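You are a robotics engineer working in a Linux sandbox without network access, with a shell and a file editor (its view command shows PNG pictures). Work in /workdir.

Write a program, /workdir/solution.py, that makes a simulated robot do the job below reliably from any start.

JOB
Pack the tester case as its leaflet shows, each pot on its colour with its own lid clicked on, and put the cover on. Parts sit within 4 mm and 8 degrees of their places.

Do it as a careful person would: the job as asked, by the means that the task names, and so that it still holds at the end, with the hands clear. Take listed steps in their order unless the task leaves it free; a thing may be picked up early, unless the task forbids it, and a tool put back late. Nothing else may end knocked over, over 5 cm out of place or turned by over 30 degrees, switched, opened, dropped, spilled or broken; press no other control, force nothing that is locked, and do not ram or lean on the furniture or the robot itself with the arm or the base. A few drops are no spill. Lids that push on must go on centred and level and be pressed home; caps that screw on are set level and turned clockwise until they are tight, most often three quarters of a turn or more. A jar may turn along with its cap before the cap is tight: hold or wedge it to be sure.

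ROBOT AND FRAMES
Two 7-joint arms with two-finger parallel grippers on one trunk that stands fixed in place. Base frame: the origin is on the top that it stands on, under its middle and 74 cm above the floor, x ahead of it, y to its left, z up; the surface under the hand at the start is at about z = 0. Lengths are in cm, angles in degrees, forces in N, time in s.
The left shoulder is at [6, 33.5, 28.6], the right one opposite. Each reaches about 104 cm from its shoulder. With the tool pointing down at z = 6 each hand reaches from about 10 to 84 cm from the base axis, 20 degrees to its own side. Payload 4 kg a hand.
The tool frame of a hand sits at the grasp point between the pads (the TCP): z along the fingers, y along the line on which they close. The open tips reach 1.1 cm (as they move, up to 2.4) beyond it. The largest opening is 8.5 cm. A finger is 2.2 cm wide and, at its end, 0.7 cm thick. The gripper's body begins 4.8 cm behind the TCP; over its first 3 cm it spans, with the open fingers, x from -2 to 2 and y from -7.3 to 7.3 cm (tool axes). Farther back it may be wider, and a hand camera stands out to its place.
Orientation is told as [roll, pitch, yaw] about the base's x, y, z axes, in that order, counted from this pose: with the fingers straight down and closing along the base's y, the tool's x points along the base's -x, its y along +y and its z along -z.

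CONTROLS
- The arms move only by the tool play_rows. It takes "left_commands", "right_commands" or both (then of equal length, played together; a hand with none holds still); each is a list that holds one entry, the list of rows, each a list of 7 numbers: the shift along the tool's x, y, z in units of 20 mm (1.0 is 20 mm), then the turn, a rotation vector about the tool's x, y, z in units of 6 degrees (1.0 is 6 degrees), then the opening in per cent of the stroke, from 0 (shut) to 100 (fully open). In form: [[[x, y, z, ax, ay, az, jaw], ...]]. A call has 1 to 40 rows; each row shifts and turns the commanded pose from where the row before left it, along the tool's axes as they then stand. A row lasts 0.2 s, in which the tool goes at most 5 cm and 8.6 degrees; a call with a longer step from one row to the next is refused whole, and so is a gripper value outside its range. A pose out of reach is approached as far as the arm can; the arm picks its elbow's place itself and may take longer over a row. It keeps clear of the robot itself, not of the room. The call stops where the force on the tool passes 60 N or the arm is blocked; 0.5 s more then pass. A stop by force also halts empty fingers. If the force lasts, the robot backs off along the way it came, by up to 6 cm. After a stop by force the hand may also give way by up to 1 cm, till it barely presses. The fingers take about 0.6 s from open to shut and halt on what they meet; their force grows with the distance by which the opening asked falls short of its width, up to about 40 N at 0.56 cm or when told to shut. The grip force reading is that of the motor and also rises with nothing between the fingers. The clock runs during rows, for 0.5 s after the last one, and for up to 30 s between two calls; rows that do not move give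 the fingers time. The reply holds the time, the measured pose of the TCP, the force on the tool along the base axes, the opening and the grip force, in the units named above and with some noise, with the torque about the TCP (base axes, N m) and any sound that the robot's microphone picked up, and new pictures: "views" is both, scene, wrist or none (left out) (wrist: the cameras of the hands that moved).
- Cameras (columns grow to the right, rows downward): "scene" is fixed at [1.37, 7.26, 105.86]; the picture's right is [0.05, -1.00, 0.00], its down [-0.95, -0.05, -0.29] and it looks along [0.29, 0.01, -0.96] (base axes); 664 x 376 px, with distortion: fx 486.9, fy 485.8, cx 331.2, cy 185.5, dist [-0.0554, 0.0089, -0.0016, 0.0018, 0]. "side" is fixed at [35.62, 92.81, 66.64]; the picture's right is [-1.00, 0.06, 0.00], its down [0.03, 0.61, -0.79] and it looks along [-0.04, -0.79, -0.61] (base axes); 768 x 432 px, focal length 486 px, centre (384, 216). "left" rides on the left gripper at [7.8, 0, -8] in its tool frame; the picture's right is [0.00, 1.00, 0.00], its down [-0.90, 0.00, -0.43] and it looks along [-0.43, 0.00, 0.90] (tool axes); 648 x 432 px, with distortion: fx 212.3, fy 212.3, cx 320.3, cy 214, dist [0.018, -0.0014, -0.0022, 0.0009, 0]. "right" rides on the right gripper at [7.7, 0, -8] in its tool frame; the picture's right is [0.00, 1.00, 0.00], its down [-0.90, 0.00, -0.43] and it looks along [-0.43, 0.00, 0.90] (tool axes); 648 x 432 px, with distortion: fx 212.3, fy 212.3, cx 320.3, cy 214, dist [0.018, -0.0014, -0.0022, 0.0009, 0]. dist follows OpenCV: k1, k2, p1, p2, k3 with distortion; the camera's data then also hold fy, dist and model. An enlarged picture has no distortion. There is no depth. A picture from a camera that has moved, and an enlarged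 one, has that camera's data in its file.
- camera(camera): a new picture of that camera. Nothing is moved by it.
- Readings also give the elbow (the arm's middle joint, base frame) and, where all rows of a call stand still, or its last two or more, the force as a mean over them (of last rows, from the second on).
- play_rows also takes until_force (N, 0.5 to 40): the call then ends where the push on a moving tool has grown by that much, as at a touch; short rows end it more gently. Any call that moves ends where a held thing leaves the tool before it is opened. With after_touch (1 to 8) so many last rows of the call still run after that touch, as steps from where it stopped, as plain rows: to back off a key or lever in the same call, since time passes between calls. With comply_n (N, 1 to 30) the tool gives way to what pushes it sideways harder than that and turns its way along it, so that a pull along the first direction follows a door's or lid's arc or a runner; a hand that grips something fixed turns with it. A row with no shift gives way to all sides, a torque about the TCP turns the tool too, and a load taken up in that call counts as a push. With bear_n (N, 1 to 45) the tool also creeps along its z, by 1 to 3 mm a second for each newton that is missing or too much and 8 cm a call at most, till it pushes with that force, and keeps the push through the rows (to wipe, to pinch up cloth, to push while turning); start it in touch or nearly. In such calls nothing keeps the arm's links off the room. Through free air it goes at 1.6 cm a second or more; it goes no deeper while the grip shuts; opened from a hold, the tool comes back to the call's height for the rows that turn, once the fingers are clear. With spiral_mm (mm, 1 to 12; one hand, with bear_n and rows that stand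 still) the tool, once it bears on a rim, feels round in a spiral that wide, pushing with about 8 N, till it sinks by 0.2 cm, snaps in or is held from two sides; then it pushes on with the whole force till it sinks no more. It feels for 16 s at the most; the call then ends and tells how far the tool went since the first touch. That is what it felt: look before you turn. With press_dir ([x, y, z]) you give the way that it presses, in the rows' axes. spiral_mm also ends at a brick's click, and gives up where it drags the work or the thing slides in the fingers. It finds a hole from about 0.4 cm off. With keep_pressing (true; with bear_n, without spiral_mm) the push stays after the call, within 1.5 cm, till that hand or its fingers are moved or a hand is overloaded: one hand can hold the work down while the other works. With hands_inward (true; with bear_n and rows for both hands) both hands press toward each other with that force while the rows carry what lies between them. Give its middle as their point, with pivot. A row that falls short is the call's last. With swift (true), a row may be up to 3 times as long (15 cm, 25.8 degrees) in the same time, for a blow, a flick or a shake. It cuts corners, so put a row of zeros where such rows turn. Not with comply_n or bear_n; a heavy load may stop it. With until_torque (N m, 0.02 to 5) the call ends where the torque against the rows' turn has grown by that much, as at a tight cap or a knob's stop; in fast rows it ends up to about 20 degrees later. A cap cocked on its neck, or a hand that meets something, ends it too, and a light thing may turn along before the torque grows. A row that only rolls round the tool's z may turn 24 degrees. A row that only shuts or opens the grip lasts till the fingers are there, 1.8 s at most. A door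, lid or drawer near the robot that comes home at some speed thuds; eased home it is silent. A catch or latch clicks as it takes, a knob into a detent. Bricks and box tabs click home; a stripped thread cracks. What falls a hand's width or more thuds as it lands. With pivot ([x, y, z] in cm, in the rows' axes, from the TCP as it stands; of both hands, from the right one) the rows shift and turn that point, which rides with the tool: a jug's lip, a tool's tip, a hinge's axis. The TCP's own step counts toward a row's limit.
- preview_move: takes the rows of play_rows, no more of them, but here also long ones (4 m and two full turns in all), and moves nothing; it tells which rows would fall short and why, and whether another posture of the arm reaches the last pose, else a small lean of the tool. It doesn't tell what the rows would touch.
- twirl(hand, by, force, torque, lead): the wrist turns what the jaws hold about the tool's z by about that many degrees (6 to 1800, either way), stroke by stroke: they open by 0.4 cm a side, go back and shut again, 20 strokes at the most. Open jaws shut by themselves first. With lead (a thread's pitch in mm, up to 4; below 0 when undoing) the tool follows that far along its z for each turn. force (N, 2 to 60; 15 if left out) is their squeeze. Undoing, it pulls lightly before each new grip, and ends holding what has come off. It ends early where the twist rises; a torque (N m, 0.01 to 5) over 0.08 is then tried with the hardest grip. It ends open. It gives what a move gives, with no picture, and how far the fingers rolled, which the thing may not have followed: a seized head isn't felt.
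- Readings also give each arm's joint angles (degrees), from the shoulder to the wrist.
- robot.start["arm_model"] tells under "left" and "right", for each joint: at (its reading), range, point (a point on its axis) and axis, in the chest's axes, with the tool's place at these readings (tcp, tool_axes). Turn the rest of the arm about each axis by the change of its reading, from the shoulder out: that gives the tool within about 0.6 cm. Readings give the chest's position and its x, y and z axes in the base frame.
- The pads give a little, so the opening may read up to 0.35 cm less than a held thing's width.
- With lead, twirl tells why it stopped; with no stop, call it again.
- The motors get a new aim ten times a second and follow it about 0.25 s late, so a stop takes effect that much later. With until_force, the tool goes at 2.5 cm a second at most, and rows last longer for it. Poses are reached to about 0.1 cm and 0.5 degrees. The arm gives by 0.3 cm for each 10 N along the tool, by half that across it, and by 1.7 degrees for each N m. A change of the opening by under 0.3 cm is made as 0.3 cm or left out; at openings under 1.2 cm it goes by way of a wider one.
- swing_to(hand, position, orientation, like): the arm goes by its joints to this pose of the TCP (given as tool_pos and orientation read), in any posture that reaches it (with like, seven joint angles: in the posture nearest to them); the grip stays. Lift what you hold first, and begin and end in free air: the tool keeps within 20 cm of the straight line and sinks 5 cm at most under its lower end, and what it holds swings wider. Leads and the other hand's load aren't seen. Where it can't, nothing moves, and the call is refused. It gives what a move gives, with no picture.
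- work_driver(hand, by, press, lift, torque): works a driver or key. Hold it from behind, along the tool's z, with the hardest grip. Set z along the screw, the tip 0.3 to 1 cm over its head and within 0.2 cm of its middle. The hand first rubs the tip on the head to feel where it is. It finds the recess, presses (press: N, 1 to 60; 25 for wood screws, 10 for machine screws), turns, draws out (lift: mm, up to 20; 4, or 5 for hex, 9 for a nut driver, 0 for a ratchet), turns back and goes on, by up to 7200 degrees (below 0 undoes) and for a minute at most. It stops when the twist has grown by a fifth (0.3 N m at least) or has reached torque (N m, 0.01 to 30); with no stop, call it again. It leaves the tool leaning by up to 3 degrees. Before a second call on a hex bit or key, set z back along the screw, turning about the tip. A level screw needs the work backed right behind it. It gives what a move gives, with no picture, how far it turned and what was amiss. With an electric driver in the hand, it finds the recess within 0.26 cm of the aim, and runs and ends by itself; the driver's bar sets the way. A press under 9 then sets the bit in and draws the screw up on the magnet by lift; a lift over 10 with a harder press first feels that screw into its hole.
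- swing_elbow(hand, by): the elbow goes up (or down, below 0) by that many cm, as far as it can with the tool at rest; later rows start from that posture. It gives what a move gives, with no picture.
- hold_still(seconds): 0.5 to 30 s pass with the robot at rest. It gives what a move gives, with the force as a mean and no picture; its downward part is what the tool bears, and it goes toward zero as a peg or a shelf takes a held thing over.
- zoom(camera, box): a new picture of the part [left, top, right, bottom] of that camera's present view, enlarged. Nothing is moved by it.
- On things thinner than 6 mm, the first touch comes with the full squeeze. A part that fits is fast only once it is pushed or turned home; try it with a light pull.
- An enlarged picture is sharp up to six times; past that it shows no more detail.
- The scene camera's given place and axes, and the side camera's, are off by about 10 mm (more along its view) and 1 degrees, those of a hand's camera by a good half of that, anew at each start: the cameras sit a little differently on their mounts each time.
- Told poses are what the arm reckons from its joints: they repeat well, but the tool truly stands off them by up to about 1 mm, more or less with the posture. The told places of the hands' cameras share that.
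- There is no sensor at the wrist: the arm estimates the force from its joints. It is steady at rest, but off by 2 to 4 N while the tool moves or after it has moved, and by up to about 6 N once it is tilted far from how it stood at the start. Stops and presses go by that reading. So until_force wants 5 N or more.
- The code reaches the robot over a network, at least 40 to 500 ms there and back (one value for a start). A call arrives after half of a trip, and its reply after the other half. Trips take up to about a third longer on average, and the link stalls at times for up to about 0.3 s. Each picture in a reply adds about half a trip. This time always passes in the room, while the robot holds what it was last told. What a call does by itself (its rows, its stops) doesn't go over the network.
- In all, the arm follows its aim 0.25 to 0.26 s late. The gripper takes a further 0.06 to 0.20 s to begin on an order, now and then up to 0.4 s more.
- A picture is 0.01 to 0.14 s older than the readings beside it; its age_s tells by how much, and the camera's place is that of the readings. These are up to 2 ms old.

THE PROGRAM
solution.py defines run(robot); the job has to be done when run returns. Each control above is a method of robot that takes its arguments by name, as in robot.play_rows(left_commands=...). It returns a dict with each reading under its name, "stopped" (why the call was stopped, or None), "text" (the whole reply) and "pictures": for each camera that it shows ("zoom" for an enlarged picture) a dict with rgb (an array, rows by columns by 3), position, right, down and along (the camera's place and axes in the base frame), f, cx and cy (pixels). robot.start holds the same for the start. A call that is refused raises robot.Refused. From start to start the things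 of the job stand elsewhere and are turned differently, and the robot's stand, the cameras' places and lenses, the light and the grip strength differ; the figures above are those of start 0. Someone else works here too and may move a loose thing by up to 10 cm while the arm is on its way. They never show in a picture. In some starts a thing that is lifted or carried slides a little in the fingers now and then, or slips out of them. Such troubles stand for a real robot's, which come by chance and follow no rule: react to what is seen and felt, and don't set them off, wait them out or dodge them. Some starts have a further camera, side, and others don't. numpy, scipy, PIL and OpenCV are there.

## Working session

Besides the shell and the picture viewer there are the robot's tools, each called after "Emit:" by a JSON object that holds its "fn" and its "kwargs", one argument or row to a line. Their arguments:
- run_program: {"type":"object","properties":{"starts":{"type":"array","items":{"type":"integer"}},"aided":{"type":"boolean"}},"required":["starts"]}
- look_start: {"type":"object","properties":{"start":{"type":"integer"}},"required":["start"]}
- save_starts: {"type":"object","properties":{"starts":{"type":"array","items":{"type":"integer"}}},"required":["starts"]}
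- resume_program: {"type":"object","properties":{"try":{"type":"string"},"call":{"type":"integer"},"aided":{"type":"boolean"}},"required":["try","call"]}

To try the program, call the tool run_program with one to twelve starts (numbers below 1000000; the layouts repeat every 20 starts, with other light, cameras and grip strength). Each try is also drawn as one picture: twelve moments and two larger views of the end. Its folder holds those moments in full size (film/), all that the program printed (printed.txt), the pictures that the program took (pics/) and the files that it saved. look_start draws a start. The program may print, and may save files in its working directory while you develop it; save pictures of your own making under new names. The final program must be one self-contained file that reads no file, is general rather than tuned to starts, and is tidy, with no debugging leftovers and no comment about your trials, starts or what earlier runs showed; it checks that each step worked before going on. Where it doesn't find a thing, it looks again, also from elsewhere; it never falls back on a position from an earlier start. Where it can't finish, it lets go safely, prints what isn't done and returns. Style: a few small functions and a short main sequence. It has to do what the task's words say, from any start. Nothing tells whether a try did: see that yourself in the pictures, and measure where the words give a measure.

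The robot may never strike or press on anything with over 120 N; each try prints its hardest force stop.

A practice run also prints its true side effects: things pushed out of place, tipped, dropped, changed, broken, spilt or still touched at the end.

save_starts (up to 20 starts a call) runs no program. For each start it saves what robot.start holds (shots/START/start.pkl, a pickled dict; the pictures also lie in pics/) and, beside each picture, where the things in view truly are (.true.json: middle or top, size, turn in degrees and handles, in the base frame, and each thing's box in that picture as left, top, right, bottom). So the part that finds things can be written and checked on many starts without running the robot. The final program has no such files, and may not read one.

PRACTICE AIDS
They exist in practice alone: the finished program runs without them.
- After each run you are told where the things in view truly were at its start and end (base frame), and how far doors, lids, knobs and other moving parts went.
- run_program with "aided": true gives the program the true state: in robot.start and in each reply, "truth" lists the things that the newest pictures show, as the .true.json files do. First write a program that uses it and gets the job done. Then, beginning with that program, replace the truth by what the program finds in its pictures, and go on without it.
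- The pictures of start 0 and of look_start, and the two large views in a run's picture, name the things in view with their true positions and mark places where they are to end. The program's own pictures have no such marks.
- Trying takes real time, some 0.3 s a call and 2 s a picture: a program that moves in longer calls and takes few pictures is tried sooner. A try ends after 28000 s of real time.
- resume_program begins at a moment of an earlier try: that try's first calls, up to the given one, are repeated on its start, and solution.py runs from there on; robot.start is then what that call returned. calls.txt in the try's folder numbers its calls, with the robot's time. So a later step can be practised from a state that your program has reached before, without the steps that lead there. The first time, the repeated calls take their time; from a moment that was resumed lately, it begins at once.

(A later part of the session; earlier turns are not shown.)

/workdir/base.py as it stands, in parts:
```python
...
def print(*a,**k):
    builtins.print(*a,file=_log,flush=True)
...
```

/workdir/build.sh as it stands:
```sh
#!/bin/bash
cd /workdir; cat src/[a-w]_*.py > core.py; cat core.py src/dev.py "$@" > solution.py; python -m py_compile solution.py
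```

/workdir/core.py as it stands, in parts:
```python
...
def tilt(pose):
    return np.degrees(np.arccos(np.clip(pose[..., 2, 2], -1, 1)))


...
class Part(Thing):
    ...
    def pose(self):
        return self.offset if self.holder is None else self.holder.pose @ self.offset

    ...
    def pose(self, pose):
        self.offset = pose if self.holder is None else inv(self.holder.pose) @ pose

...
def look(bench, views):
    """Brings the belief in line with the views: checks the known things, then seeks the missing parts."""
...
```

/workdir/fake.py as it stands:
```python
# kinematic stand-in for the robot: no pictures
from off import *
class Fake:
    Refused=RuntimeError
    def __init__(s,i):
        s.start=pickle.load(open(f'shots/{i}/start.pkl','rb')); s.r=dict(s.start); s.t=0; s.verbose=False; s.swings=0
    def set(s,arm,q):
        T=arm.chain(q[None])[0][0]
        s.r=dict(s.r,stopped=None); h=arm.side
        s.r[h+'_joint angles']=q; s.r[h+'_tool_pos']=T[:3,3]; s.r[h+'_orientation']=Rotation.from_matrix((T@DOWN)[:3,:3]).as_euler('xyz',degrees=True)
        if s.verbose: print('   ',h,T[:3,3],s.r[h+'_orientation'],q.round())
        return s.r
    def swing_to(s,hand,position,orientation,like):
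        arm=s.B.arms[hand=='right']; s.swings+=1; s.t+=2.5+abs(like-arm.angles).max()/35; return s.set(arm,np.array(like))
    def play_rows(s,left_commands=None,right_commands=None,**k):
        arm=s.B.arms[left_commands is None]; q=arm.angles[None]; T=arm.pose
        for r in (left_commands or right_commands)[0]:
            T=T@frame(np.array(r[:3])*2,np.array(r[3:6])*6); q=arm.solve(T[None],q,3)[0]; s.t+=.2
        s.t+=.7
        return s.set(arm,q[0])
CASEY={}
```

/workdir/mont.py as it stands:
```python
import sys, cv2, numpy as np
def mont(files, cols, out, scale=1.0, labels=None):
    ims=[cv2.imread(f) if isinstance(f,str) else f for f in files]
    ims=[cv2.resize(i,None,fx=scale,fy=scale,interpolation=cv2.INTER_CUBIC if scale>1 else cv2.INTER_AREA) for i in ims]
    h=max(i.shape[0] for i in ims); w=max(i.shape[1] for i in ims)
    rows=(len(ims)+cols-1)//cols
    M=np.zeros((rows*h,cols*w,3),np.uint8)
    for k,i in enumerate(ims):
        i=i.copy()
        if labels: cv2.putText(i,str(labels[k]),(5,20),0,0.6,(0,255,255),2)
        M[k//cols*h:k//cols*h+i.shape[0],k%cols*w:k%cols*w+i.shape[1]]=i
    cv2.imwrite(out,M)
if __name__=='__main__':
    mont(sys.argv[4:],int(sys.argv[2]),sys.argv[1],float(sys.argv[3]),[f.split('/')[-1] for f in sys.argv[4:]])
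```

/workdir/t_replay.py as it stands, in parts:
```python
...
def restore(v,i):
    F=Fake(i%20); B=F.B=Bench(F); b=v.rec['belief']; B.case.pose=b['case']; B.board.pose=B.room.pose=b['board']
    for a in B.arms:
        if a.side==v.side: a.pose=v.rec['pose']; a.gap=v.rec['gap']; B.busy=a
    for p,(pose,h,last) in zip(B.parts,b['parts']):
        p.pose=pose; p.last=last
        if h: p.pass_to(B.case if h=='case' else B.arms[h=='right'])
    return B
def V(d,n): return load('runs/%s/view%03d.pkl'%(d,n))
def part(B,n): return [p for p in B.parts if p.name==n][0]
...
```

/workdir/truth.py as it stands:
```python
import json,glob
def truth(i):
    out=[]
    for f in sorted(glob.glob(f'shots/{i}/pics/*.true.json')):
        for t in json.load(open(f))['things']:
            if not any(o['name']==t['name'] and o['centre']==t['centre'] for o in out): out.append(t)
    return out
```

```bash
cd /workdir; cat t_replay.py; cat t_drops.py; cat seg.sh; ls runs | tail -40
```

```text
from fake import *
import time,sys
from mont import mont
def restore(v,i):
    F=Fake(i%20); B=F.B=Bench(F); b=v.rec['belief']; B.case.pose=b['case']; B.board.pose=B.room.pose=b['board']
    for a in B.arms:
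        if a.side==v.side: a.pose=v.rec['pose']; a.gap=v.rec['gap']; B.busy=a
    for p,(pose,h,last) in zip(B.parts,b['parts']):
        p.pose=pose; p.last=last
        if h: p.pass_to(B.case if h=='case' else B.arms[h=='right'])
    return B
def V(d,n): return load('runs/%s/view%03d.pkl'%(d,n))
def part(B,n): return [p for p in B.parts if p.name==n][0]
def show(v,B,s=1,extra=()):
    im=img(v,s)
    for t in [B.case]+B.known(): draw(im,v,t,B.things(),s)
    for t in extra: draw(im,v,t,[t],s,(255,0,255))
    return im
def survey_views(d):
    vs=[]; 
    for f in sorted(glob.glob('runs/%s/view*.pkl'%d)):
        r=pickle.load(open(f,'rb'))
        if r['tag']!='start': nxt=f; break
        vs.append(f)
    vs=[load(f) for f in vs]
    out=[]
    for a,b in zip(vs,vs[1:]):
        if a.f<220<b.f and norm(a.told-b.told)<3 and norm(a.rec['pose']-b.rec['pose'])<.1: out+=[a,b]
    return out,load(nxt)
def grid(ims,cols=2,f='tmp/a.png'):
    ims=[cv2.resize(i,(648,432)) for i in ims]; ims+=[ims[0]*0]*(-len(ims)%cols)
    cv2.imwrite(f,np.vstack([np.hstack(ims[k:k+cols]) for k in range(0,len(ims),cols)]))
# benchmark: first two looks after each injected drop
from t_replay import *
import re,core,multiprocessing as mp
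NAMES={'cover':'case cover','brush':'mini brush','roller':'mini roller'}
def cases():
    out=[]
    for d in sorted(os.path.basename(x) for x in glob.glob('runs/0*') if 'DROPPED' in (open(x+'/log.txt').read() if os.path.exists(x+'/log.txt') else '')):
        L=open('runs/%s/log.txt'%d).read().split('\n'); name=None; vs=[]; n=0; close=False
        for l in L:
            if l.startswith('DROPPED'): name=re.match(r'DROPPED (.*) d ',l)[1]; n=0; close=False; vs=[]
            elif l.startswith('  view'): vs.append(int(l.split()[1]))
            elif l.startswith('   look') and name:
                if n==0 or close: out.append((d,name,tuple(vs[-2:] if n==0 else vs[-1:]),'near' if close else 'far'))
                if close: name=None
                n+=1; vs=[]; close=found; found=False
            elif l.startswith('   sight') or 'no grip' in l: name=None
            if l.startswith('   found %s'%name): found=True
            elif not l.startswith('   found') and not l.startswith('   lost'): found=False
    return out
def setup(c):
    d,name,ns,kind=c; vs=[V(d,n) for n in ns]; B=restore(vs[0],int(d.split('start')[1]))
    ps=[p for p in B.parts if p.name==name and p.pose is None and p.last is not None]
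    if not ps: return
    p=ps[0]; p.doubt=1.; p.tries=1
    T=[t for v in vs for t in v.rec['truth'] or [] if t['name']==NAMES.get(name,name.replace('pot','tester'))]
    others=[q.pose[:3,3] for q in B.known() if q.name==name]
    T=[t for t in T if all(norm(o-t['centre'])>1.5 for o in others)]
    for q in B.parts: q.sure=1.5
    return B,p,vs,T[0] if T else None
def one(c):
    s=setup(c)
    if s is None: return ''
    B,p,vs,t=s; t0=time.time(); core.RANDOM=np.random.default_rng(SEED); look(B,vs); dt=time.time()-t0
    head='%s %s %s %s'%(c[0][-2:],c[2][-1],c[3],c[1])
    if t is None: return ('? ' if p.pose is not None else '?none ')+head
    if p.pose is None: return 'MISS %s z %.1f tilt %d'%(head,t['centre'][2],t['tilt'])
    e=p.pose[:3,3]-t['centre']; a=tilt(p.pose); b=t['tilt']
    if c[1] in('roller','brush'): a,b=min(a,180-a),min(b,180-b)
    ok=norm(e)<(.6 if c[3]=='far' else .4) and abs(a-b)<(12 if c[3]=='far' else 7)
    return '%s %s sure %.2f err %s z %.1f tilt %d/%d %.0fs'%('ok' if ok else 'BAD',head,p.sure,e,t['centre'][2],a,b,dt)
SEED=int(os.environ.get('SEED',0))
if __name__=='__main__':
    C=[c for c in cases() if len(sys.argv)<2 or any(w in '%s:%d %s'%(c[0][-2:],c[2][-1],c[1]) for w in sys.argv[1:])]
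    t0=time.time()
    with mp.Pool(2) as P: R=P.map(one,C,1)
    for r in R:
        if r and (len(sys.argv)>1 or not r.startswith(('ok','? '))): print(r)
    print({k:sum(r.startswith(k) for r in R) for k in ('ok','BAD','MISS','? ','?none')},'%.0fs'%(time.time()-t0))
#!/bin/bash
# seg.sh run "part name" [pattern] : compact log of the attempts for a part
awk -v p="PART $2 " '/^PART/{on=(index($0,p)==1)} on' runs/$1/log.txt | grep -E "${3:-^PART|DROPPED|TROUBLE|found|lost|check|proud|pressed|view}" | sed -E 's/ +/ /g; s/\[ /[/g; s/ hold .*//' | awk '/^ view/{printf "v%s ",$2; next} {print substr($0,1,140)}'
013_start20
013_start21
013_start22
013_start25
014_start20
015_start20
016_start24
016_start26
016_start31
016_start32
017_start23
017_start27
017_start35
017_start38
017_start39
017_start46
018_start28
018_start29
018_start30
018_start36
018_start58
018_start59
019_start33
019_start34
019_start37
019_start40
019_start41
019_start42
020_start43
020_start44
020_start45
020_start47
020_start48
020_start49
020_start50
020_start51
020_start52
020_start53
020_start54
020_start55
```

```bash
cd /workdir && for r in runs/020_*; do echo "== $r"; grep -E "^PART|TROUBLE" $r/log.txt | awk '/^PART/{p=$2" "$3" "$4} /TROUBLE/{print "   " p " :: " $0}' | cut -c1-150 | head -24; done; cat fake.py off.py | head -90
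```

```text
== runs/020_start43
   purple pot 0 :: TROUBLE the fingers did not close on it
   swatch book 0 :: TROUBLE the left hand did not get through: stopped in row 3 (left hand): the held thing left the tool; the commanded pose is now t
   swatch book 1 :: TROUBLE the case is not to be seen
   brush 0 [ :: TROUBLE the case is not to be seen
== runs/020_start44
   blue pot 0 :: TROUBLE the fingers did not close on it
   purple pot 0 :: TROUBLE the left hand has no free way
   purple pot 1 :: TROUBLE the left hand has no free way
   purple pot 2 :: TROUBLE the left hand has no free way
   purple pot 3 :: TROUBLE the left hand has no free way
   purple pot 4 :: TROUBLE the left hand has no free way
   purple pot 5 :: TROUBLE the left hand has no free way
   purple pot 6 :: TROUBLE the left hand has no free way
   purple pot 7 :: TROUBLE the left hand has no free way
   blue lid 0 :: TROUBLE stopped (right hand): the held thing left the tool; the commanded pose is now the measured one
   purple lid 0 :: TROUBLE stopped (right hand): the held thing left the tool; the commanded pose is now the measured one
== runs/020_start45
   orange pot 0 :: TROUBLE the fingers did not close on it
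   red lid 0 :: TROUBLE the fingers did not close on it
   red lid 1 :: TROUBLE the fingers did not close on it
== runs/020_start47
   orange lid 0 :: TROUBLE the fingers did not close on it
   orange lid 1 :: TROUBLE the fingers did not close on it
   orange lid 2 :: TROUBLE the fingers did not close on it
== runs/020_start48
   green pot 0 :: TROUBLE the left hand did not get through: stopped in row 4 (left hand): the held thing left the tool; the commanded pose is now the
   blue pot 0 :: TROUBLE stopped (right hand): the held thing left the tool; the commanded pose is now the measured one
== runs/020_start49
   swatch book 0 :: TROUBLE the left hand did not get through: stopped in row 4 (left hand): the held thing left the tool; the commanded pose is now t
   swatch book 1 :: TROUBLE it is not to be seen
   swatch book 2 :: TROUBLE it is not to be seen
   swatch book 3 :: TROUBLE it is not to be seen
   swatch book 4 :: TROUBLE it is not to be seen
   swatch book 5 :: TROUBLE it is not to be seen
   swatch book 6 :: TROUBLE it is not to be seen
   swatch book 7 :: TROUBLE it is not to be seen
   swatch book 8 :: TROUBLE it is not to be seen
   swatch book 9 :: TROUBLE it is not to be seen
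   swatch book 10 :: TROUBLE it is not to be seen
   swatch book 11 :: TROUBLE it is not to be seen
== runs/020_start50
   blue pot 0 :: TROUBLE the left hand did not get through: stopped in row 3 (left hand): the held thing left the tool; the commanded pose is now the 
   swatch book 0 :: TROUBLE the left hand did not get through: stopped in row 3 (left hand): the held thing left the tool; the commanded pose is now t
== runs/020_start51
   purple lid 1 :: TROUBLE the fingers did not close on it
   purple lid 2 :: TROUBLE the fingers did not close on it
== runs/020_start52
   green lid 0 :: TROUBLE the fingers did not close on it
== runs/020_start53
== runs/020_start54
   red lid 0 :: TROUBLE the fingers did not close on it
   red lid 1 :: TROUBLE stopped (right hand): the held thing left the tool; the commanded pose is now the measured one
== runs/020_start55
# kinematic stand-in for the robot: no pictures
from off import *
class Fake:
    Refused=RuntimeError
    def __init__(s,i):
        s.start=pickle.load(open(f'shots/{i}/start.pkl','rb')); s.r=dict(s.start); s.t=0; s.verbose=False; s.swings=0
    def set(s,arm,q):
        T=arm.chain(q[None])[0][0]
        s.r=dict(s.r,stopped=None); h=arm.side
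        s.r[h+'_joint angles']=q; s.r[h+'_tool_pos']=T[:3,3]; s.r[h+'_orientation']=Rotation.from_matrix((T@DOWN)[:3,:3]).as_euler('xyz',degrees=True)
        if s.verbose: print('   ',h,T[:3,3],s.r[h+'_orientation'],q.round())
        return s.r
    def swing_to(s,hand,position,orientation,like):
        arm=s.B.arms[hand=='right']; s.swings+=1; s.t+=2.5+abs(like-arm.angles).max()/35; return s.set(arm,np.array(like))
    def play_rows(s,left_commands=None,right_commands=None,**k):
        arm=s.B.arms[left_commands is None]; q=arm.angles[None]; T=arm.pose
        for r in (left_commands or right_commands)[0]:
            T=T@frame(np.array(r[:3])*2,np.array(r[3:6])*6); q=arm.solve(T[None],q,3)[0]; s.t+=.2
        s.t+=.7
        return s.set(arm,q[0])
CASEY={}
import pickle,glob,types,os
from core import *
np.set_printoptions(precision=2, suppress=True, linewidth=200)
import core; core.log=lambda *a:None
def P6(p): return None if p is None else np.r_[p[:3, 3], turn_of(p)]
def load(f, mount=None):
    r=pickle.load(open(f,'rb')); r['rgb']=cv2.imdecode(r['rgb'],1)
    arm=types.SimpleNamespace(gains=r['gains'],mount=r['mount'] if mount is None else mount[r['side']],gap=r['gap'],pose=r['pose'])
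    v=View(r,arm); v.rec=r; v.file=f; v.tag=r['tag']; v.side=r['side']; return v
def views(d,tag=None,side=None,mount=None):
    out=[]
    for f in sorted(glob.glob(d+'/view*.pkl')):
        r=pickle.load(open(f,'rb')); t=r['tag'] if isinstance(r['tag'],str) else r['tag'][0]
        if (tag is None or t in tag.split()) and side in (None,r['side']): out.append(load(f,mount))
    return out
def img(v,s=1): 
    im=np.uint8(np.clip(v.rgb[...,::-1]*255,0,255))
    return cv2.resize(im,None,fx=s,fy=s,interpolation=cv2.INTER_CUBIC) if s!=1 else im.copy()
def draw(im,v,thing,others=(),s=1,col=(0,255,0)):
    used=thing.shape.outline(carry(inv(thing.pose),v.eye[None]))[0]
    p=carry(thing.pose,thing.shape.edges[used]); p=p[v.shows(p,thing,list(others) or [thing])]
    for q in (v.project(p)+.5)*s-.5: cv2.circle(im,(int(q[0]*16),int(q[1]*16)),8,col,-1,cv2.LINE_AA,4)
    return im
NEW=sorted(glob.glob('runs/010_start*'))
DIRS=['runs/008_start0']+['runs/009_start%d'%i for i in (1,4,6,8,11,15,18)]
MOUNTS=pickle.load(open('tmp/mounts.pkl','rb')) if os.path.exists('tmp/mounts.pkl') else {}
def resid(v,t,others=None,s=1.5,gain=15,reach=.12):
    l,n,f,_=v.match(t,others or [t],reach); n=n/norm(n,axis=1,keepdims=True); p=v.project(l); r=((f-p)*n).sum(-1)
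    im=img(v,s)
    for a,b,c in zip(p,n,r):
        a=(a+.5)*s-.5
        if abs(c)<8: cv2.line(im,tuple(np.int32(a*16)),tuple(np.int32((a+b*c*gain)*16)),(0,255,255),1,cv2.LINE_AA,4)
        cv2.circle(im,tuple(np.int32(a*16)),20,(0,0,255) if abs(c)>=8 else (0,255,0),-1,cv2.LINE_AA,4)
    return im
from truth import truth
def closeups(word):
    for d in NEW:
        T=truth(int(d.split('start')[1]))
        for f in sorted(glob.glob(d+'/view*.pkl')):
            tag=pickle.load(open(f,'rb'))['tag']
            if tag[0]=='close' and word in tag[1]:
                t=[t for t in T if t['centre']==tag[2]]
                if t: yield load(f,MOUNTS[d]),t[0]
def tpose(t): return frame(t['centre'],[0,0,t['yaw']+180*('swatch' in t['name'])])
def dims(make,x0,word,free=np.diag([.3,.3,.1,.1,.1,1]),step=.05,rounds=3,sel=lambda t:t['tilt']<1):
    """fits the shape's dimensions by coordinate search on the robust edge cost"""
    from scipy.spatial import cKDTree
    D=[(v,tpose(t)) for v,t in closeups(word) if sel(t)]; x=np.array(x0,float)
    for r in range(rounds):
        shape=make(*x); H=np.eye(len(x))*1e-3; g=np.zeros(len(x)); S=[];M=[];Q=[]
        alts=[make(*(x+step*e)) for e in np.eye(len(x))]
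        for v,p in D:
            th=Thing('',shape,p); S.append(fit(th,[v],[th],free,.3)); Q.append(P6(inv(p)@th.pose)); l,n,f,_=v.match(th,[th],.12); n=n/norm(n,axis=1,keepdims=True)
            k=cKDTree(shape.edges).query(l)[1]; px=v.project(carry(th.pose,l)); res=((px-f)*n).sum(-1); J=[]
            for a in alts:
                d=(a.quadmid-shape.quadmid)[shape.edge_ids[k]]
                J.append(((v.project(carry(th.pose,l+d))-px)*n).sum(-1)/step)
            P=np.array([((v.project(carry(nudge(th.pose,.01*e),l))-px)*n).sum(-1)/.01 for e in free]); J=np.array(J); w=1/(1+(res/1.)**2)**2
            A=P*w@P.T+np.eye(len(free))*3; Bm=J*w@P.T
            H+=J*w@J.T-Bm@np.linalg.solve(A,Bm.T); g+=J*w@res; M.append(np.median(abs(res)))
        x-=np.linalg.solve(H+np.eye(len(x))*5,g); print(word,x.round(3).tolist(),'support',np.mean(S).round(2),np.min(S).round(2),'px',np.mean(M).round(2),np.mean(Q,0),np.std(Q,0))
    return x
```

```bash
cd /workdir && for x in "020_start45|red lid" "020_start47|orange lid" "020_start51|purple lid" "020_start54|red lid"; do echo "== $x"; ./seg.sh "${x%|*}" "${x#*|}"; done; ls runs/020_start45 | grep -v pkl; cat truth.py
```

```text
== 020_start45|red lid
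PART red lid 0 [39.57 -28.02 1.35 18.48 -6.44 23.23]
v60  found red lid 1.88 [39.68 -28.1 1.38] tilt 18.0 moved 0.14 
TROUBLE the fingers did not close on it
PART red lid 1 None
v61 v62  found red lid 1.89 [40.32 -28.56 1.27] tilt 12.0 moved 0.79 
v63  found red lid 1.85 [40.37 -28.65 1.27] tilt 16.0 moved 0.10 
TROUBLE the fingers did not close on it
PART red lid 2 None
v64 v65  found red lid 1.91 [40.31 -28.75 1.2 ] tilt 17.0 moved 0.14 
v66  found red lid 1.84 [40.3 -28.8 1.22] tilt 16.0 moved 0.06 
v67 v68 v69 v70  proud 0.3
 pressed 0.05 -0.15 1
== 020_start47|orange lid
PART orange lid 0 [49.07 -27.61 1.59 7.25 -30.42 150.65]
v62  found orange lid 1.83 [49.01 -27.74 1.83] tilt 50.0 moved 0.28 
TROUBLE the fingers did not close on it
PART orange lid 1 None
v63 v64  found orange lid 1.86 [47.7 -28.31 1.52] tilt 12.0 moved 1.46 
v65  found orange lid 1.82 [47.72 -28.36 1.38] tilt 17.0 moved 0.15 
TROUBLE the fingers did not close on it
PART orange lid 2 None
v66 v67  found orange lid 1.88 [47.67 -29.07 0.84] tilt 3.0 moved 0.90 
v68  found orange lid 1.84 [47.74 -29.07 1.46] tilt 2.0 moved 0.62 
TROUBLE the fingers did not close on it
PART orange lid 3 None
v69 v70  found orange lid 1.94 [49.24 -29.53 1.2 ] tilt 20.0 moved 1.59 
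v71  found orange lid 1.83 [49.34 -29.35 0.7 ] tilt 3.0 moved 0.54 
v72 v73 v74 v75  proud 0.33
 pressed 0.02 -0.15 1
== 020_start51|purple lid
PART purple lid 0 [38.97 -33.51 1.19 13.18 9.95 -84.62]
v82  found purple lid 1.73 [39.02 -33.6 1.93] tilt 61.0 moved 0.75 
PART purple lid 1 None
v83 v84  found purple lid 1.83 [38.98 -33.45 1.38] tilt 10.0 moved 0.58 
v85  found purple lid 1.71 [39.09 -33.5 1.6 ] tilt 32.0 moved 0.25 
TROUBLE the fingers did not close on it
PART purple lid 2 None
v86 v87  found purple lid 1.87 [38.38 -34.47 1.01] tilt 13.0 moved 1.34 
 lost roller
v88  found purple lid 1.6 [38.42 -34.58 1.23] tilt 21.0 moved 0.25 
TROUBLE the fingers did not close on it
PART purple lid 3 None
v89 v90  found purple lid 1.82 [38.45 -34.91 1.07] tilt 15.0 moved 0.37 
v91  found purple lid 1.7 [38.51 -34.73 0.7 ] tilt 3.0 moved 0.42 
v92 v93 v94 v95  proud 0.16
 pressed 0.02 -0.19 1
== 020_start54|red lid
PART red lid 0 [45.91 -38.15 1.47 16.49 1.17 -14.41]
v57  found red lid 1.88 [45.88 -38.2 1.38] tilt 18.0 moved 0.11 
TROUBLE the fingers did not close on it
PART red lid 1 None
v58 v59  found red lid 1.89 [45.85 -38.4 1.27] tilt 13.0 moved 0.23 
v60  found red lid 1.88 [45.92 -38.35 1.37] tilt 17.0 moved 0.14 
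TROUBLE stopped (right hand): the held thing left the tool; the commanded pose is now the measured one
PART red lid 2 None
v61 v62 v63 v64 v65 v66 v67 v68  found red lid 0.97 [37.98 13.05 5.22] tilt 92.0 moved 51.88 
v69  found brush 1.25 [36.98 21.65 1.51] tilt 180.0 moved 0.35 
v70 v71 v72 v73  proud -0.18
PART red lid 3 [37.98 13.05 5.22 51.97 80.08 -45.95]
v74  found brush 1.31 [37.46 23.26 1.52] tilt 180.0 moved 0.35 
v75 v76 v77 v78  proud -0.04
PART red lid 4 [37.98 13.05 5.22 51.97 80.08 -45.95]
v79  found brush 1.3 [37.23 23.42 1.51] tilt 0.0 moved 0.12 
v80 v81 v82 v83  proud -0.27
PART red lid 5 [37.98 13.05 5.22 51.97 80.08 -45.95]
v84  found brush 1.31 [37.36 23.3 1.51] tilt 0.0 moved 0.30 
v85 v86 v87 v88  proud -0.23
PART red lid 6 [37.98 13.05 5.22 51.97 80.08 -45.95]
v89  found brush 1.36 [37.35 23.34 1.51] tilt 0.0 moved 0.30 
v90 v91 v92 v93  proud -0.1
PART red lid 7 [37.98 13.05 5.22 51.97 80.08 -45.95]
v94  found brush 1.32 [37.28 23.36 1.51] tilt 0.0 moved 0.14 
v95 v96 v97 v98  proud -0.13
PART red lid 8 [37.98 13.05 5.22 51.97 80.08 -45.95]
v99  found brush 1.29 [37.36 23.31 1.52] tilt 0.0 moved 0.21 
v100 v101 v102 v103  proud -0.21
PART red lid 9 [37.98 13.05 5.22 51.97 80.08 -45.95]
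v104  found brush 1.37 [37.32 23.3 1.52] tilt 0.0 moved 0.34 
v105 v106 v107 v108  proud -0.17
PART red lid 10 [37.98 13.05 5.22 51.97 80.08 -45.95]
v109  found brush 1.31 [37.29 23.31 1.51] tilt 0.0 moved 0.24 
v110 v111 v112 v113  proud -0.13
PART red lid 11 [37.98 13.05 5.22 51.97 80.08 -45.95]
v114  found brush 1.33 [37.48 23.27 1.51] tilt 0.0 moved 0.31 
v115 v116 v117 v118  proud -0.22
calls.txt
film
film.png
log.txt
pics
printed.txt
solution.py
import json,glob
def truth(i):
    out=[]
    for f in sorted(glob.glob(f'shots/{i}/pics/*.true.json')):
        for t in json.load(open(f))['things']:
            if not any(o['name']==t['name'] and o['centre']==t['centre'] for o in out): out.append(t)
    return out
```

```bash
cd /workdir && ./seg.sh 020_start45 "red lid" "^PART|play|found|TROUBLE|sight" | cut -c1-150 | head -50; ./seg.sh 020_start54 "red lid" "^PART|play|found|TROUBLE|sight" | cut -c1-150 | head -22; python - <<'E'
from truth import truth
import numpy as np
for i in range(20):
    for t in truth(i):
        if 'lid' in t['name'] and t['tilt']>3: print(i,t['name'],t['centre'],t['tilt'])
E
```

```text
PART red lid 0 [39.57 -28.02 1.35 18.48 -6.44 23.23]
 [180] 447.5 play_ l n=2 [39.11, 65.39, 30.04] [0.1, -0.1, -179.8] F [1.4, -2.1, 0.5] gap 4.15 
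 [182] 454.9 play_ r n=2 [39.62, -29.04, 12.64] [-4.6, 6.6, -111.3] F [0.3, 0.8, 1.4] gap 6.85 
 found red lid 1.88 [39.68 -28.1 1.38] tilt 18.0 moved 0.14 
 [184] 458.7 play_ r n=2 [40.04, -29.0, 12.68] [-6.1, 5.3, -108.4] F [-0.2, -0.2, -0.8] gap 5.25 
 [185] 463.0 play_ r n=6 {'until_force': 8} [39.79, -28.71, 3.71] [-6.2, 5.3, -108.5] F [-1.1, 0.9, 2.0] gap 5.25 
 [186] 464.6 play_ r n=1 [40.14, -28.89, 4.22] [-5.5, 5.6, -108.2] F [4.2, -4.9, 11.6] gap 0.0 
TROUBLE the fingers did not close on it
 [187] 466.4 play_ r n=1 [40.16, -28.97, 4.27] [-5.7, 5.2, -108.4] F [0.0, 0.5, 2.8] gap 0.45 
 [188] 468.0 play_ r n=4 [40.06, -29.03, 12.72] [-6.0, 4.9, -108.4] F [-0.9, 0.2, -0.9] gap 0.47 
PART red lid 1 None
 [189] 469.3 play_ r n=2 [40.1, -29.03, 13.65] [-6.0, 4.9, -108.5] F [-0.8, 0.7, 0.5] gap 0.47 
 [191] 476.8 play_ r n=2 [37.67, -28.12, 19.41] [0.0, -0.1, 179.9] F [0.8, 1.2, 1.3] gap 8.47 
 found red lid 1.89 [40.32 -28.56 1.27] tilt 12.0 moved 0.79 
 [195] 487.8 play_ r n=2 [40.29, -29.73, 12.39] [-12.4, 1.9, -170.8] F [1.0, 0.0, 0.8] gap 6.8 
 found red lid 1.85 [40.37 -28.65 1.27] tilt 16.0 moved 0.10 
 [197] 492.2 play_ r n=5 [41.04, -29.58, 12.55] [-12.5, -2.6, -140.5] F [-0.5, 0.6, -0.9] gap 5.2 
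 [198] 496.6 play_ r n=7 {'until_force': 8} [40.52, -29.16, 3.57] [-12.5, -2.6, -140.6] F [-0.4, -0.7, 0.9] gap 5.2 
 [199] 498.7 play_ r n=1 [40.65, -29.1, 4.2] [-12.6, -2.0, -140.7] F [-1.7, 0.6, 13.9] gap 0.0 
TROUBLE the fingers did not close on it
 [200] 500.6 play_ r n=1 [40.7, -29.13, 4.25] [-12.5, -1.9, -140.8] F [0.5, 0.3, 2.2] gap 0.35 
 [201] 502.1 play_ r n=4 [41.15, -29.54, 12.6] [-12.2, -2.5, -140.8] F [-1.2, -0.3, -0.4] gap 0.47 
PART red lid 2 None
 [202] 503.4 play_ r n=2 [41.11, -29.56, 13.9] [-12.2, -2.5, -140.8] F [0.4, 0.5, -1.1] gap 0.47 
 [204] 513.1 play_ r n=2 [39.67, -26.77, 19.41] [0.1, 0.0, 109.9] F [-0.6, 0.3, 0.6] gap 8.53 
 found red lid 1.91 [40.31 -28.75 1.2 ] tilt 17.0 moved 0.14 
 [208] 522.0 play_ r n=2 [40.06, -29.38, 12.34] [-0.2, -4.9, 69.3] F [-0.8, 0.0, 1.0] gap 6.85 
 found red lid 1.84 [40.3 -28.8 1.22] tilt 16.0 moved 0.06 
 [210] 526.0 play_ r n=2 [40.43, -29.44, 12.61] [2.9, -3.6, 74.7] F [-0.2, 0.3, -0.4] gap 5.25 
 [211] 530.4 play_ r n=8 {'until_force': 8} [40.31, -29.25, 3.6] [3.4, -3.6, 74.6] F [-0.4, -0.4, -0.6] gap 5.25 
 [212] 532.2 play_ r n=1 [40.31, -29.24, 3.63] [3.5, -3.6, 74.7] F [1.1, 0.0, -0.8] gap 3.73 
 [213] 533.6 play_ r n=3 [40.29, -29.26, 11.29] [3.5, -3.6, 74.7] F [0.9, -0.8, -0.5] gap 3.73 
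 [215] 545.6 play_ r n=2 [38.77, 23.31, 10.92] [0.3, 12.0, -29.6] F [-1.3, -1.5, -0.3] gap 3.73 
 sight [0.01 0.04 0.07] [3. 1. 0.] [0.92 89.73 0.99] 
 [218] 549.8 play_ r n=2 {'until_force': 8} [38.64, 23.2, 9.73] [2.8, 10.6, -29.2] F [-1.7, 0.6, 0.2] gap 3.73 
 sight [0.01 -0.01 -0.02] [-1. -0. -0.] [0.92 89.79 0.99] 
 [221] 555.4 play_ r n=12 {'until_force': 6} [38.69, 23.26, 8.4] [2.1, 11.1, -29.3] F [-0.9, -0.1, 1.4] gap 3.73 stopped in row 12 (right ha
 [222] 556.7 play_ r n=1 [38.67, 23.25, 8.35] [2.1, 11.1, -29.3] F [-0.9, 0.3, -0.1] gap 4.2 
 [223] 558.3 play_ r n=4 [39.08, 22.83, 17.32] [2.2, 11.1, -29.3] F [-0.2, 0.5, 1.0] gap 4.2 
 [224] 559.6 play_ r n=3 [38.53, 23.42, 13.7] [0.1, -0.2, -29.9] F [-0.8, -0.9, 1.5] gap 0.0 
 [225] 563.3 play_ r n=10 {'until_force': 6} [38.59, 23.45, 8.74] [0.2, -0.2, -29.9] F [-0.1, -2.1, 5.5] gap 0.0 
 [226] 565.2 play_ r n=6 {'bear_n': 30} [38.67, 23.6, 8.54] [0.8, -0.1, -29.8] F [-4.4, -7.7, 30.2] gap 0.0 snap
 [227] 566.6 play_ r n=3 [38.45, 23.28, 13.54] [-1.0, 0.0, -29.8] F [-0.3, -0.4, 0.6] gap 0.0 
PART red lid 0 [45.91 -38.15 1.47 16.49 1.17 -14.41]
 [164] 410.3 play_ l n=2 [39.13, 55.28, 30.02] [-0.3, -0.1, -179.9] F [0.4, 2.0, -0.6] gap 4.05 
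 [166] 418.0 play_ r n=2 [45.76, -38.86, 12.89] [1.1, 4.3, -89.5] F [-0.8, 0.4, 1.4] gap 6.8 
 found red lid 1.88 [45.88 -38.2 1.38] tilt 18.0 moved 0.11 
 [168] 422.3 play_ r n=2 [45.95, -39.0, 12.71] [-0.7, 5.7, -89.7] F [-1.9, -2.2, -0.4] gap 5.21 
 [169] 426.8 play_ r n=7 {'until_force': 8} [45.92, -38.71, 3.74] [-0.7, 5.7, -89.7] F [-1.5, -0.9, 1.1] gap 5.21 
 [170] 428.7 play_ r n=1 [46.03, -38.89, 4.25] [0.1, 5.5, -89.3] F [-3.8, -2.9, 11.4] gap 0.0 
TROUBLE the fingers did not close on it
 [171] 430.8 play_ r n=1 [46.08, -38.93, 4.3] [0.2, 5.5, -89.3] F [-2.8, -1.1, 3.7] gap 0.35 
 [172] 432.5 play_ r n=4 [46.02, -38.93, 12.82] [-0.3, 5.4, -89.3] F [-0.4, 0.0, 1.5] gap 0.49 
PART red lid 1 None
 [173] 434.0 play_ r n=2 [46.04, -38.96, 13.5] [-0.3, 5.4, -89.4] F [-2.4, -3.1, 0.0] gap 0.49 
 [175] 441.6 play_ r n=2 [43.8, -38.25, 19.38] [0.2, 0.0, 180.0] F [-2.1, -1.5, 0.0] gap 8.53 
 found red lid 1.89 [45.85 -38.4 1.27] tilt 13.0 moved 0.23 
 [179] 453.6 play_ r n=2 [46.21, -39.01, 12.66] [-6.5, -0.4, -126.6] F [-0.4, -0.3, 1.5] gap 6.83 
 found red lid 1.88 [45.92 -38.35 1.37] tilt 17.0 moved 0.14 
 [181] 458.3 play_ r n=3 [46.5, -39.12, 12.72] [-9.4, 2.0, -118.4] F [-3.1, -0.8, 0.4] gap 5.24 
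 [182] 462.9 play_ r n=7 {'until_force': 8} [46.06, -38.87, 3.66] [-9.5, 1.9, -118.4] F [-1.1, -1.2, 1.6] gap 5.21 
 [183] 464.9 play_ r n=1 [46.1, -38.83, 3.71] [-9.1, 1.6, -118.3] F [-1.4, -2.9, -0.2] gap 3.73 
 [184] 466.8 play_ r n=4 [46.07, -38.83, 14.69] [-9.1, 1.6, -118.4] F [-1.7, -2.4, -0.4] gap 3.73 
TROUBLE stopped (right hand): the held thing left the tool; the commanded pose is now the measured one
 [186] 471.2 play_ r n=1 [46.38, -38.16, 14.63] [-8.8, 1.3, -121.1] F [-1.4, -0.9, 0.3] gap 0.59 
1 green lid [43.2, -28.4, 1.2] 18
3 orange lid [36.3, -32.8, 1.3] 24
5 red lid [39.5, -28.1, 1.2] 20
7 orange lid [49.0, -27.6, 1.4] 26
8 orange lid [33.8, -33.6, 1.1] 16
13 red lid [45.9, -28.0, 1.2] 22
14 red lid [45.8, -38.2, 1.2] 19
19 red lid [43.5, -28.0, 1.2] 21
```

```bash
cd /workdir && export OMP_NUM_THREADS=1 OPENBLAS_NUM_THREADS=1 && cp -r src tmp/src_v6b && cat > t_edge.py <<'E'
# replays the close looks at lids on the board's edge
from t_replay import *
import core
C=[('020_start45','red lid',(60,63,66)),('020_start47','orange lid',(62,65,68,71)),('020_start51','purple lid',(82,85,88,91)),('020_start54','red lid',(57,60))]
for d,name,ns in C:
    for n in ns:
        out=[]
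        for seed in range(3):
            v=V(d,n); B=restore(v,int(d.split('start')[1])); p=part(B,name); p.doubt=1.; p.tries=int(n!=ns[0])
            for q in B.parts: q.sure=1.5
            core.RANDOM=np.random.default_rng(seed); look(B,[v])
            out.append('none' if p.pose is None else '%.2f %s %2d'%(p.sure,p.pose[:3,3],tilt(p.pose)))
        print(d[-2:],n,' | '.join(out), 'edge %.2f'%(B.board.pose[1,3]-42.5))
E
./build.sh; python t_edge.py; python t_drops.py
```

```text
45 60 1.88 [ 39.67 -28.12   1.32] 18 | 1.87 [ 39.68 -28.11   1.36] 18 | 1.87 [ 39.68 -28.11   1.36] 18 edge -27.16
45 63 1.86 [ 40.39 -28.65   1.32] 17 | 1.86 [ 40.38 -28.65   1.29] 17 | 1.86 [ 40.37 -28.64   1.25] 15 edge -27.16
45 66 1.78 [ 40.3  -28.81   1.26]  9 | 1.82 [ 40.3  -28.82   1.29]  9 | 1.81 [ 40.3  -28.8    1.22] 15 edge -27.16
47 62 1.83 [ 49.   -27.65   1.44] 26 | 1.83 [ 49.   -27.65   1.46] 26 | 1.82 [ 49.   -27.65   1.45] 26 edge -27.22
47 65 1.82 [ 47.7  -28.34   1.34] 18 | 1.83 [ 47.67 -28.33   1.3 ] 13 | 1.83 [ 47.71 -28.34   1.35] 18 edge -27.22
47 68 1.83 [ 47.71 -29.14   1.21] 12 | 1.83 [ 47.73 -29.19   1.3 ] 15 | 1.83 [ 47.75 -29.14   1.29] 22 edge -27.22
47 71 1.82 [ 49.34 -29.35   0.68]  2 | 1.84 [ 49.34 -29.35   0.67]  2 | 1.83 [ 49.35 -29.36   0.69]  2 edge -27.22
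51 82 1.74 [ 39.02 -33.52   1.24] 16 | 1.75 [ 39.03 -33.52   1.25] 16 | 1.76 [ 39.02 -33.51   1.23] 16 edge -32.14
51 85 1.69 [ 38.99 -33.53   2.  ] 61 | 1.69 [ 39.09 -33.51   1.29] 15 | 1.69 [ 39.09 -33.51   1.31] 16 edge -32.14
51 88 1.53 [ 38.42 -34.63   1.13] 17 | 1.56 [ 38.51 -34.66   1.85] 52 | 1.48 [ 38.53 -34.71   1.76] 44 edge -32.14
51 91 1.68 [ 38.5  -34.71   0.76]  0 | 1.68 [ 38.51 -34.72   0.71]  2 | 1.67 [ 38.46 -34.69   1.57] 34 edge -32.14
54 57 1.87 [ 45.88 -38.21   1.35] 17 | 1.87 [ 45.88 -38.2    1.37] 17 | 1.87 [ 45.88 -38.21   1.36] 17 edge -37.17
54 60 1.88 [ 45.92 -38.35   1.38] 17 | 1.88 [ 45.91 -38.36   1.34] 16 | 1.88 [ 45.92 -38.35   1.36] 16 edge -37.17
MISS 33 32 far orange pot z 1.8 tilt 90
BAD 33 160 far red lid sure 1.78 err [0.22 0.27 0.53] z 5.2 tilt 85/122 10s
BAD 34 45 far yellow pot sure 1.18 err [-0.87 -0.91 -0.43] z 5.3 tilt 25/0 15s
?none 34 114 far blue lid
MISS 34 155 near roller z 2.4 tilt 90
MISS 34 181 far swatch book z 2.3 tilt 31
BAD 34 211 far brush sure 1.34 err [ -3.14 -10.24   2.49] z 2.7 tilt 18/14 2s
MISS 37 66 near orange pot z 5.1 tilt 90
BAD 37 127 far yellow lid sure 1.92 err [-0.18 -0.15  0.5 ] z 1.5 tilt 16/0 10s
BAD 37 136 near green lid sure 1.66 err [-0.35 -0.08  0.23] z 1.5 tilt 172/180 4s
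MISS 37 229 far cover z 7.1 tilt 9
BAD 40 270 far swatch book sure 1.26 err [-0.41  0.58 -2.2 ] z 5.8 tilt 3/47 6s
MISS 40 271 near swatch book z 5.8 tilt 47
MISS 40 293 far cover z 4.7 tilt 3
BAD 41 87 near red lid sure 1.69 err [ 0.14 -0.09  0.37] z 2.5 tilt 136/138 1s
BAD 41 188 far brush sure 1.48 err [-0.12  0.02 -0.65] z 5.0 tilt 13/15 2s
MISS 42 139 far swatch book z 7.0 tilt 0
MISS 42 190 far brush z 5.3 tilt 0
MISS 42 194 near brush z 5.3 tilt 0
{'ok': 75, 'BAD': 8, 'MISS': 10, '? ': 12, '?none': 1} 392s
```

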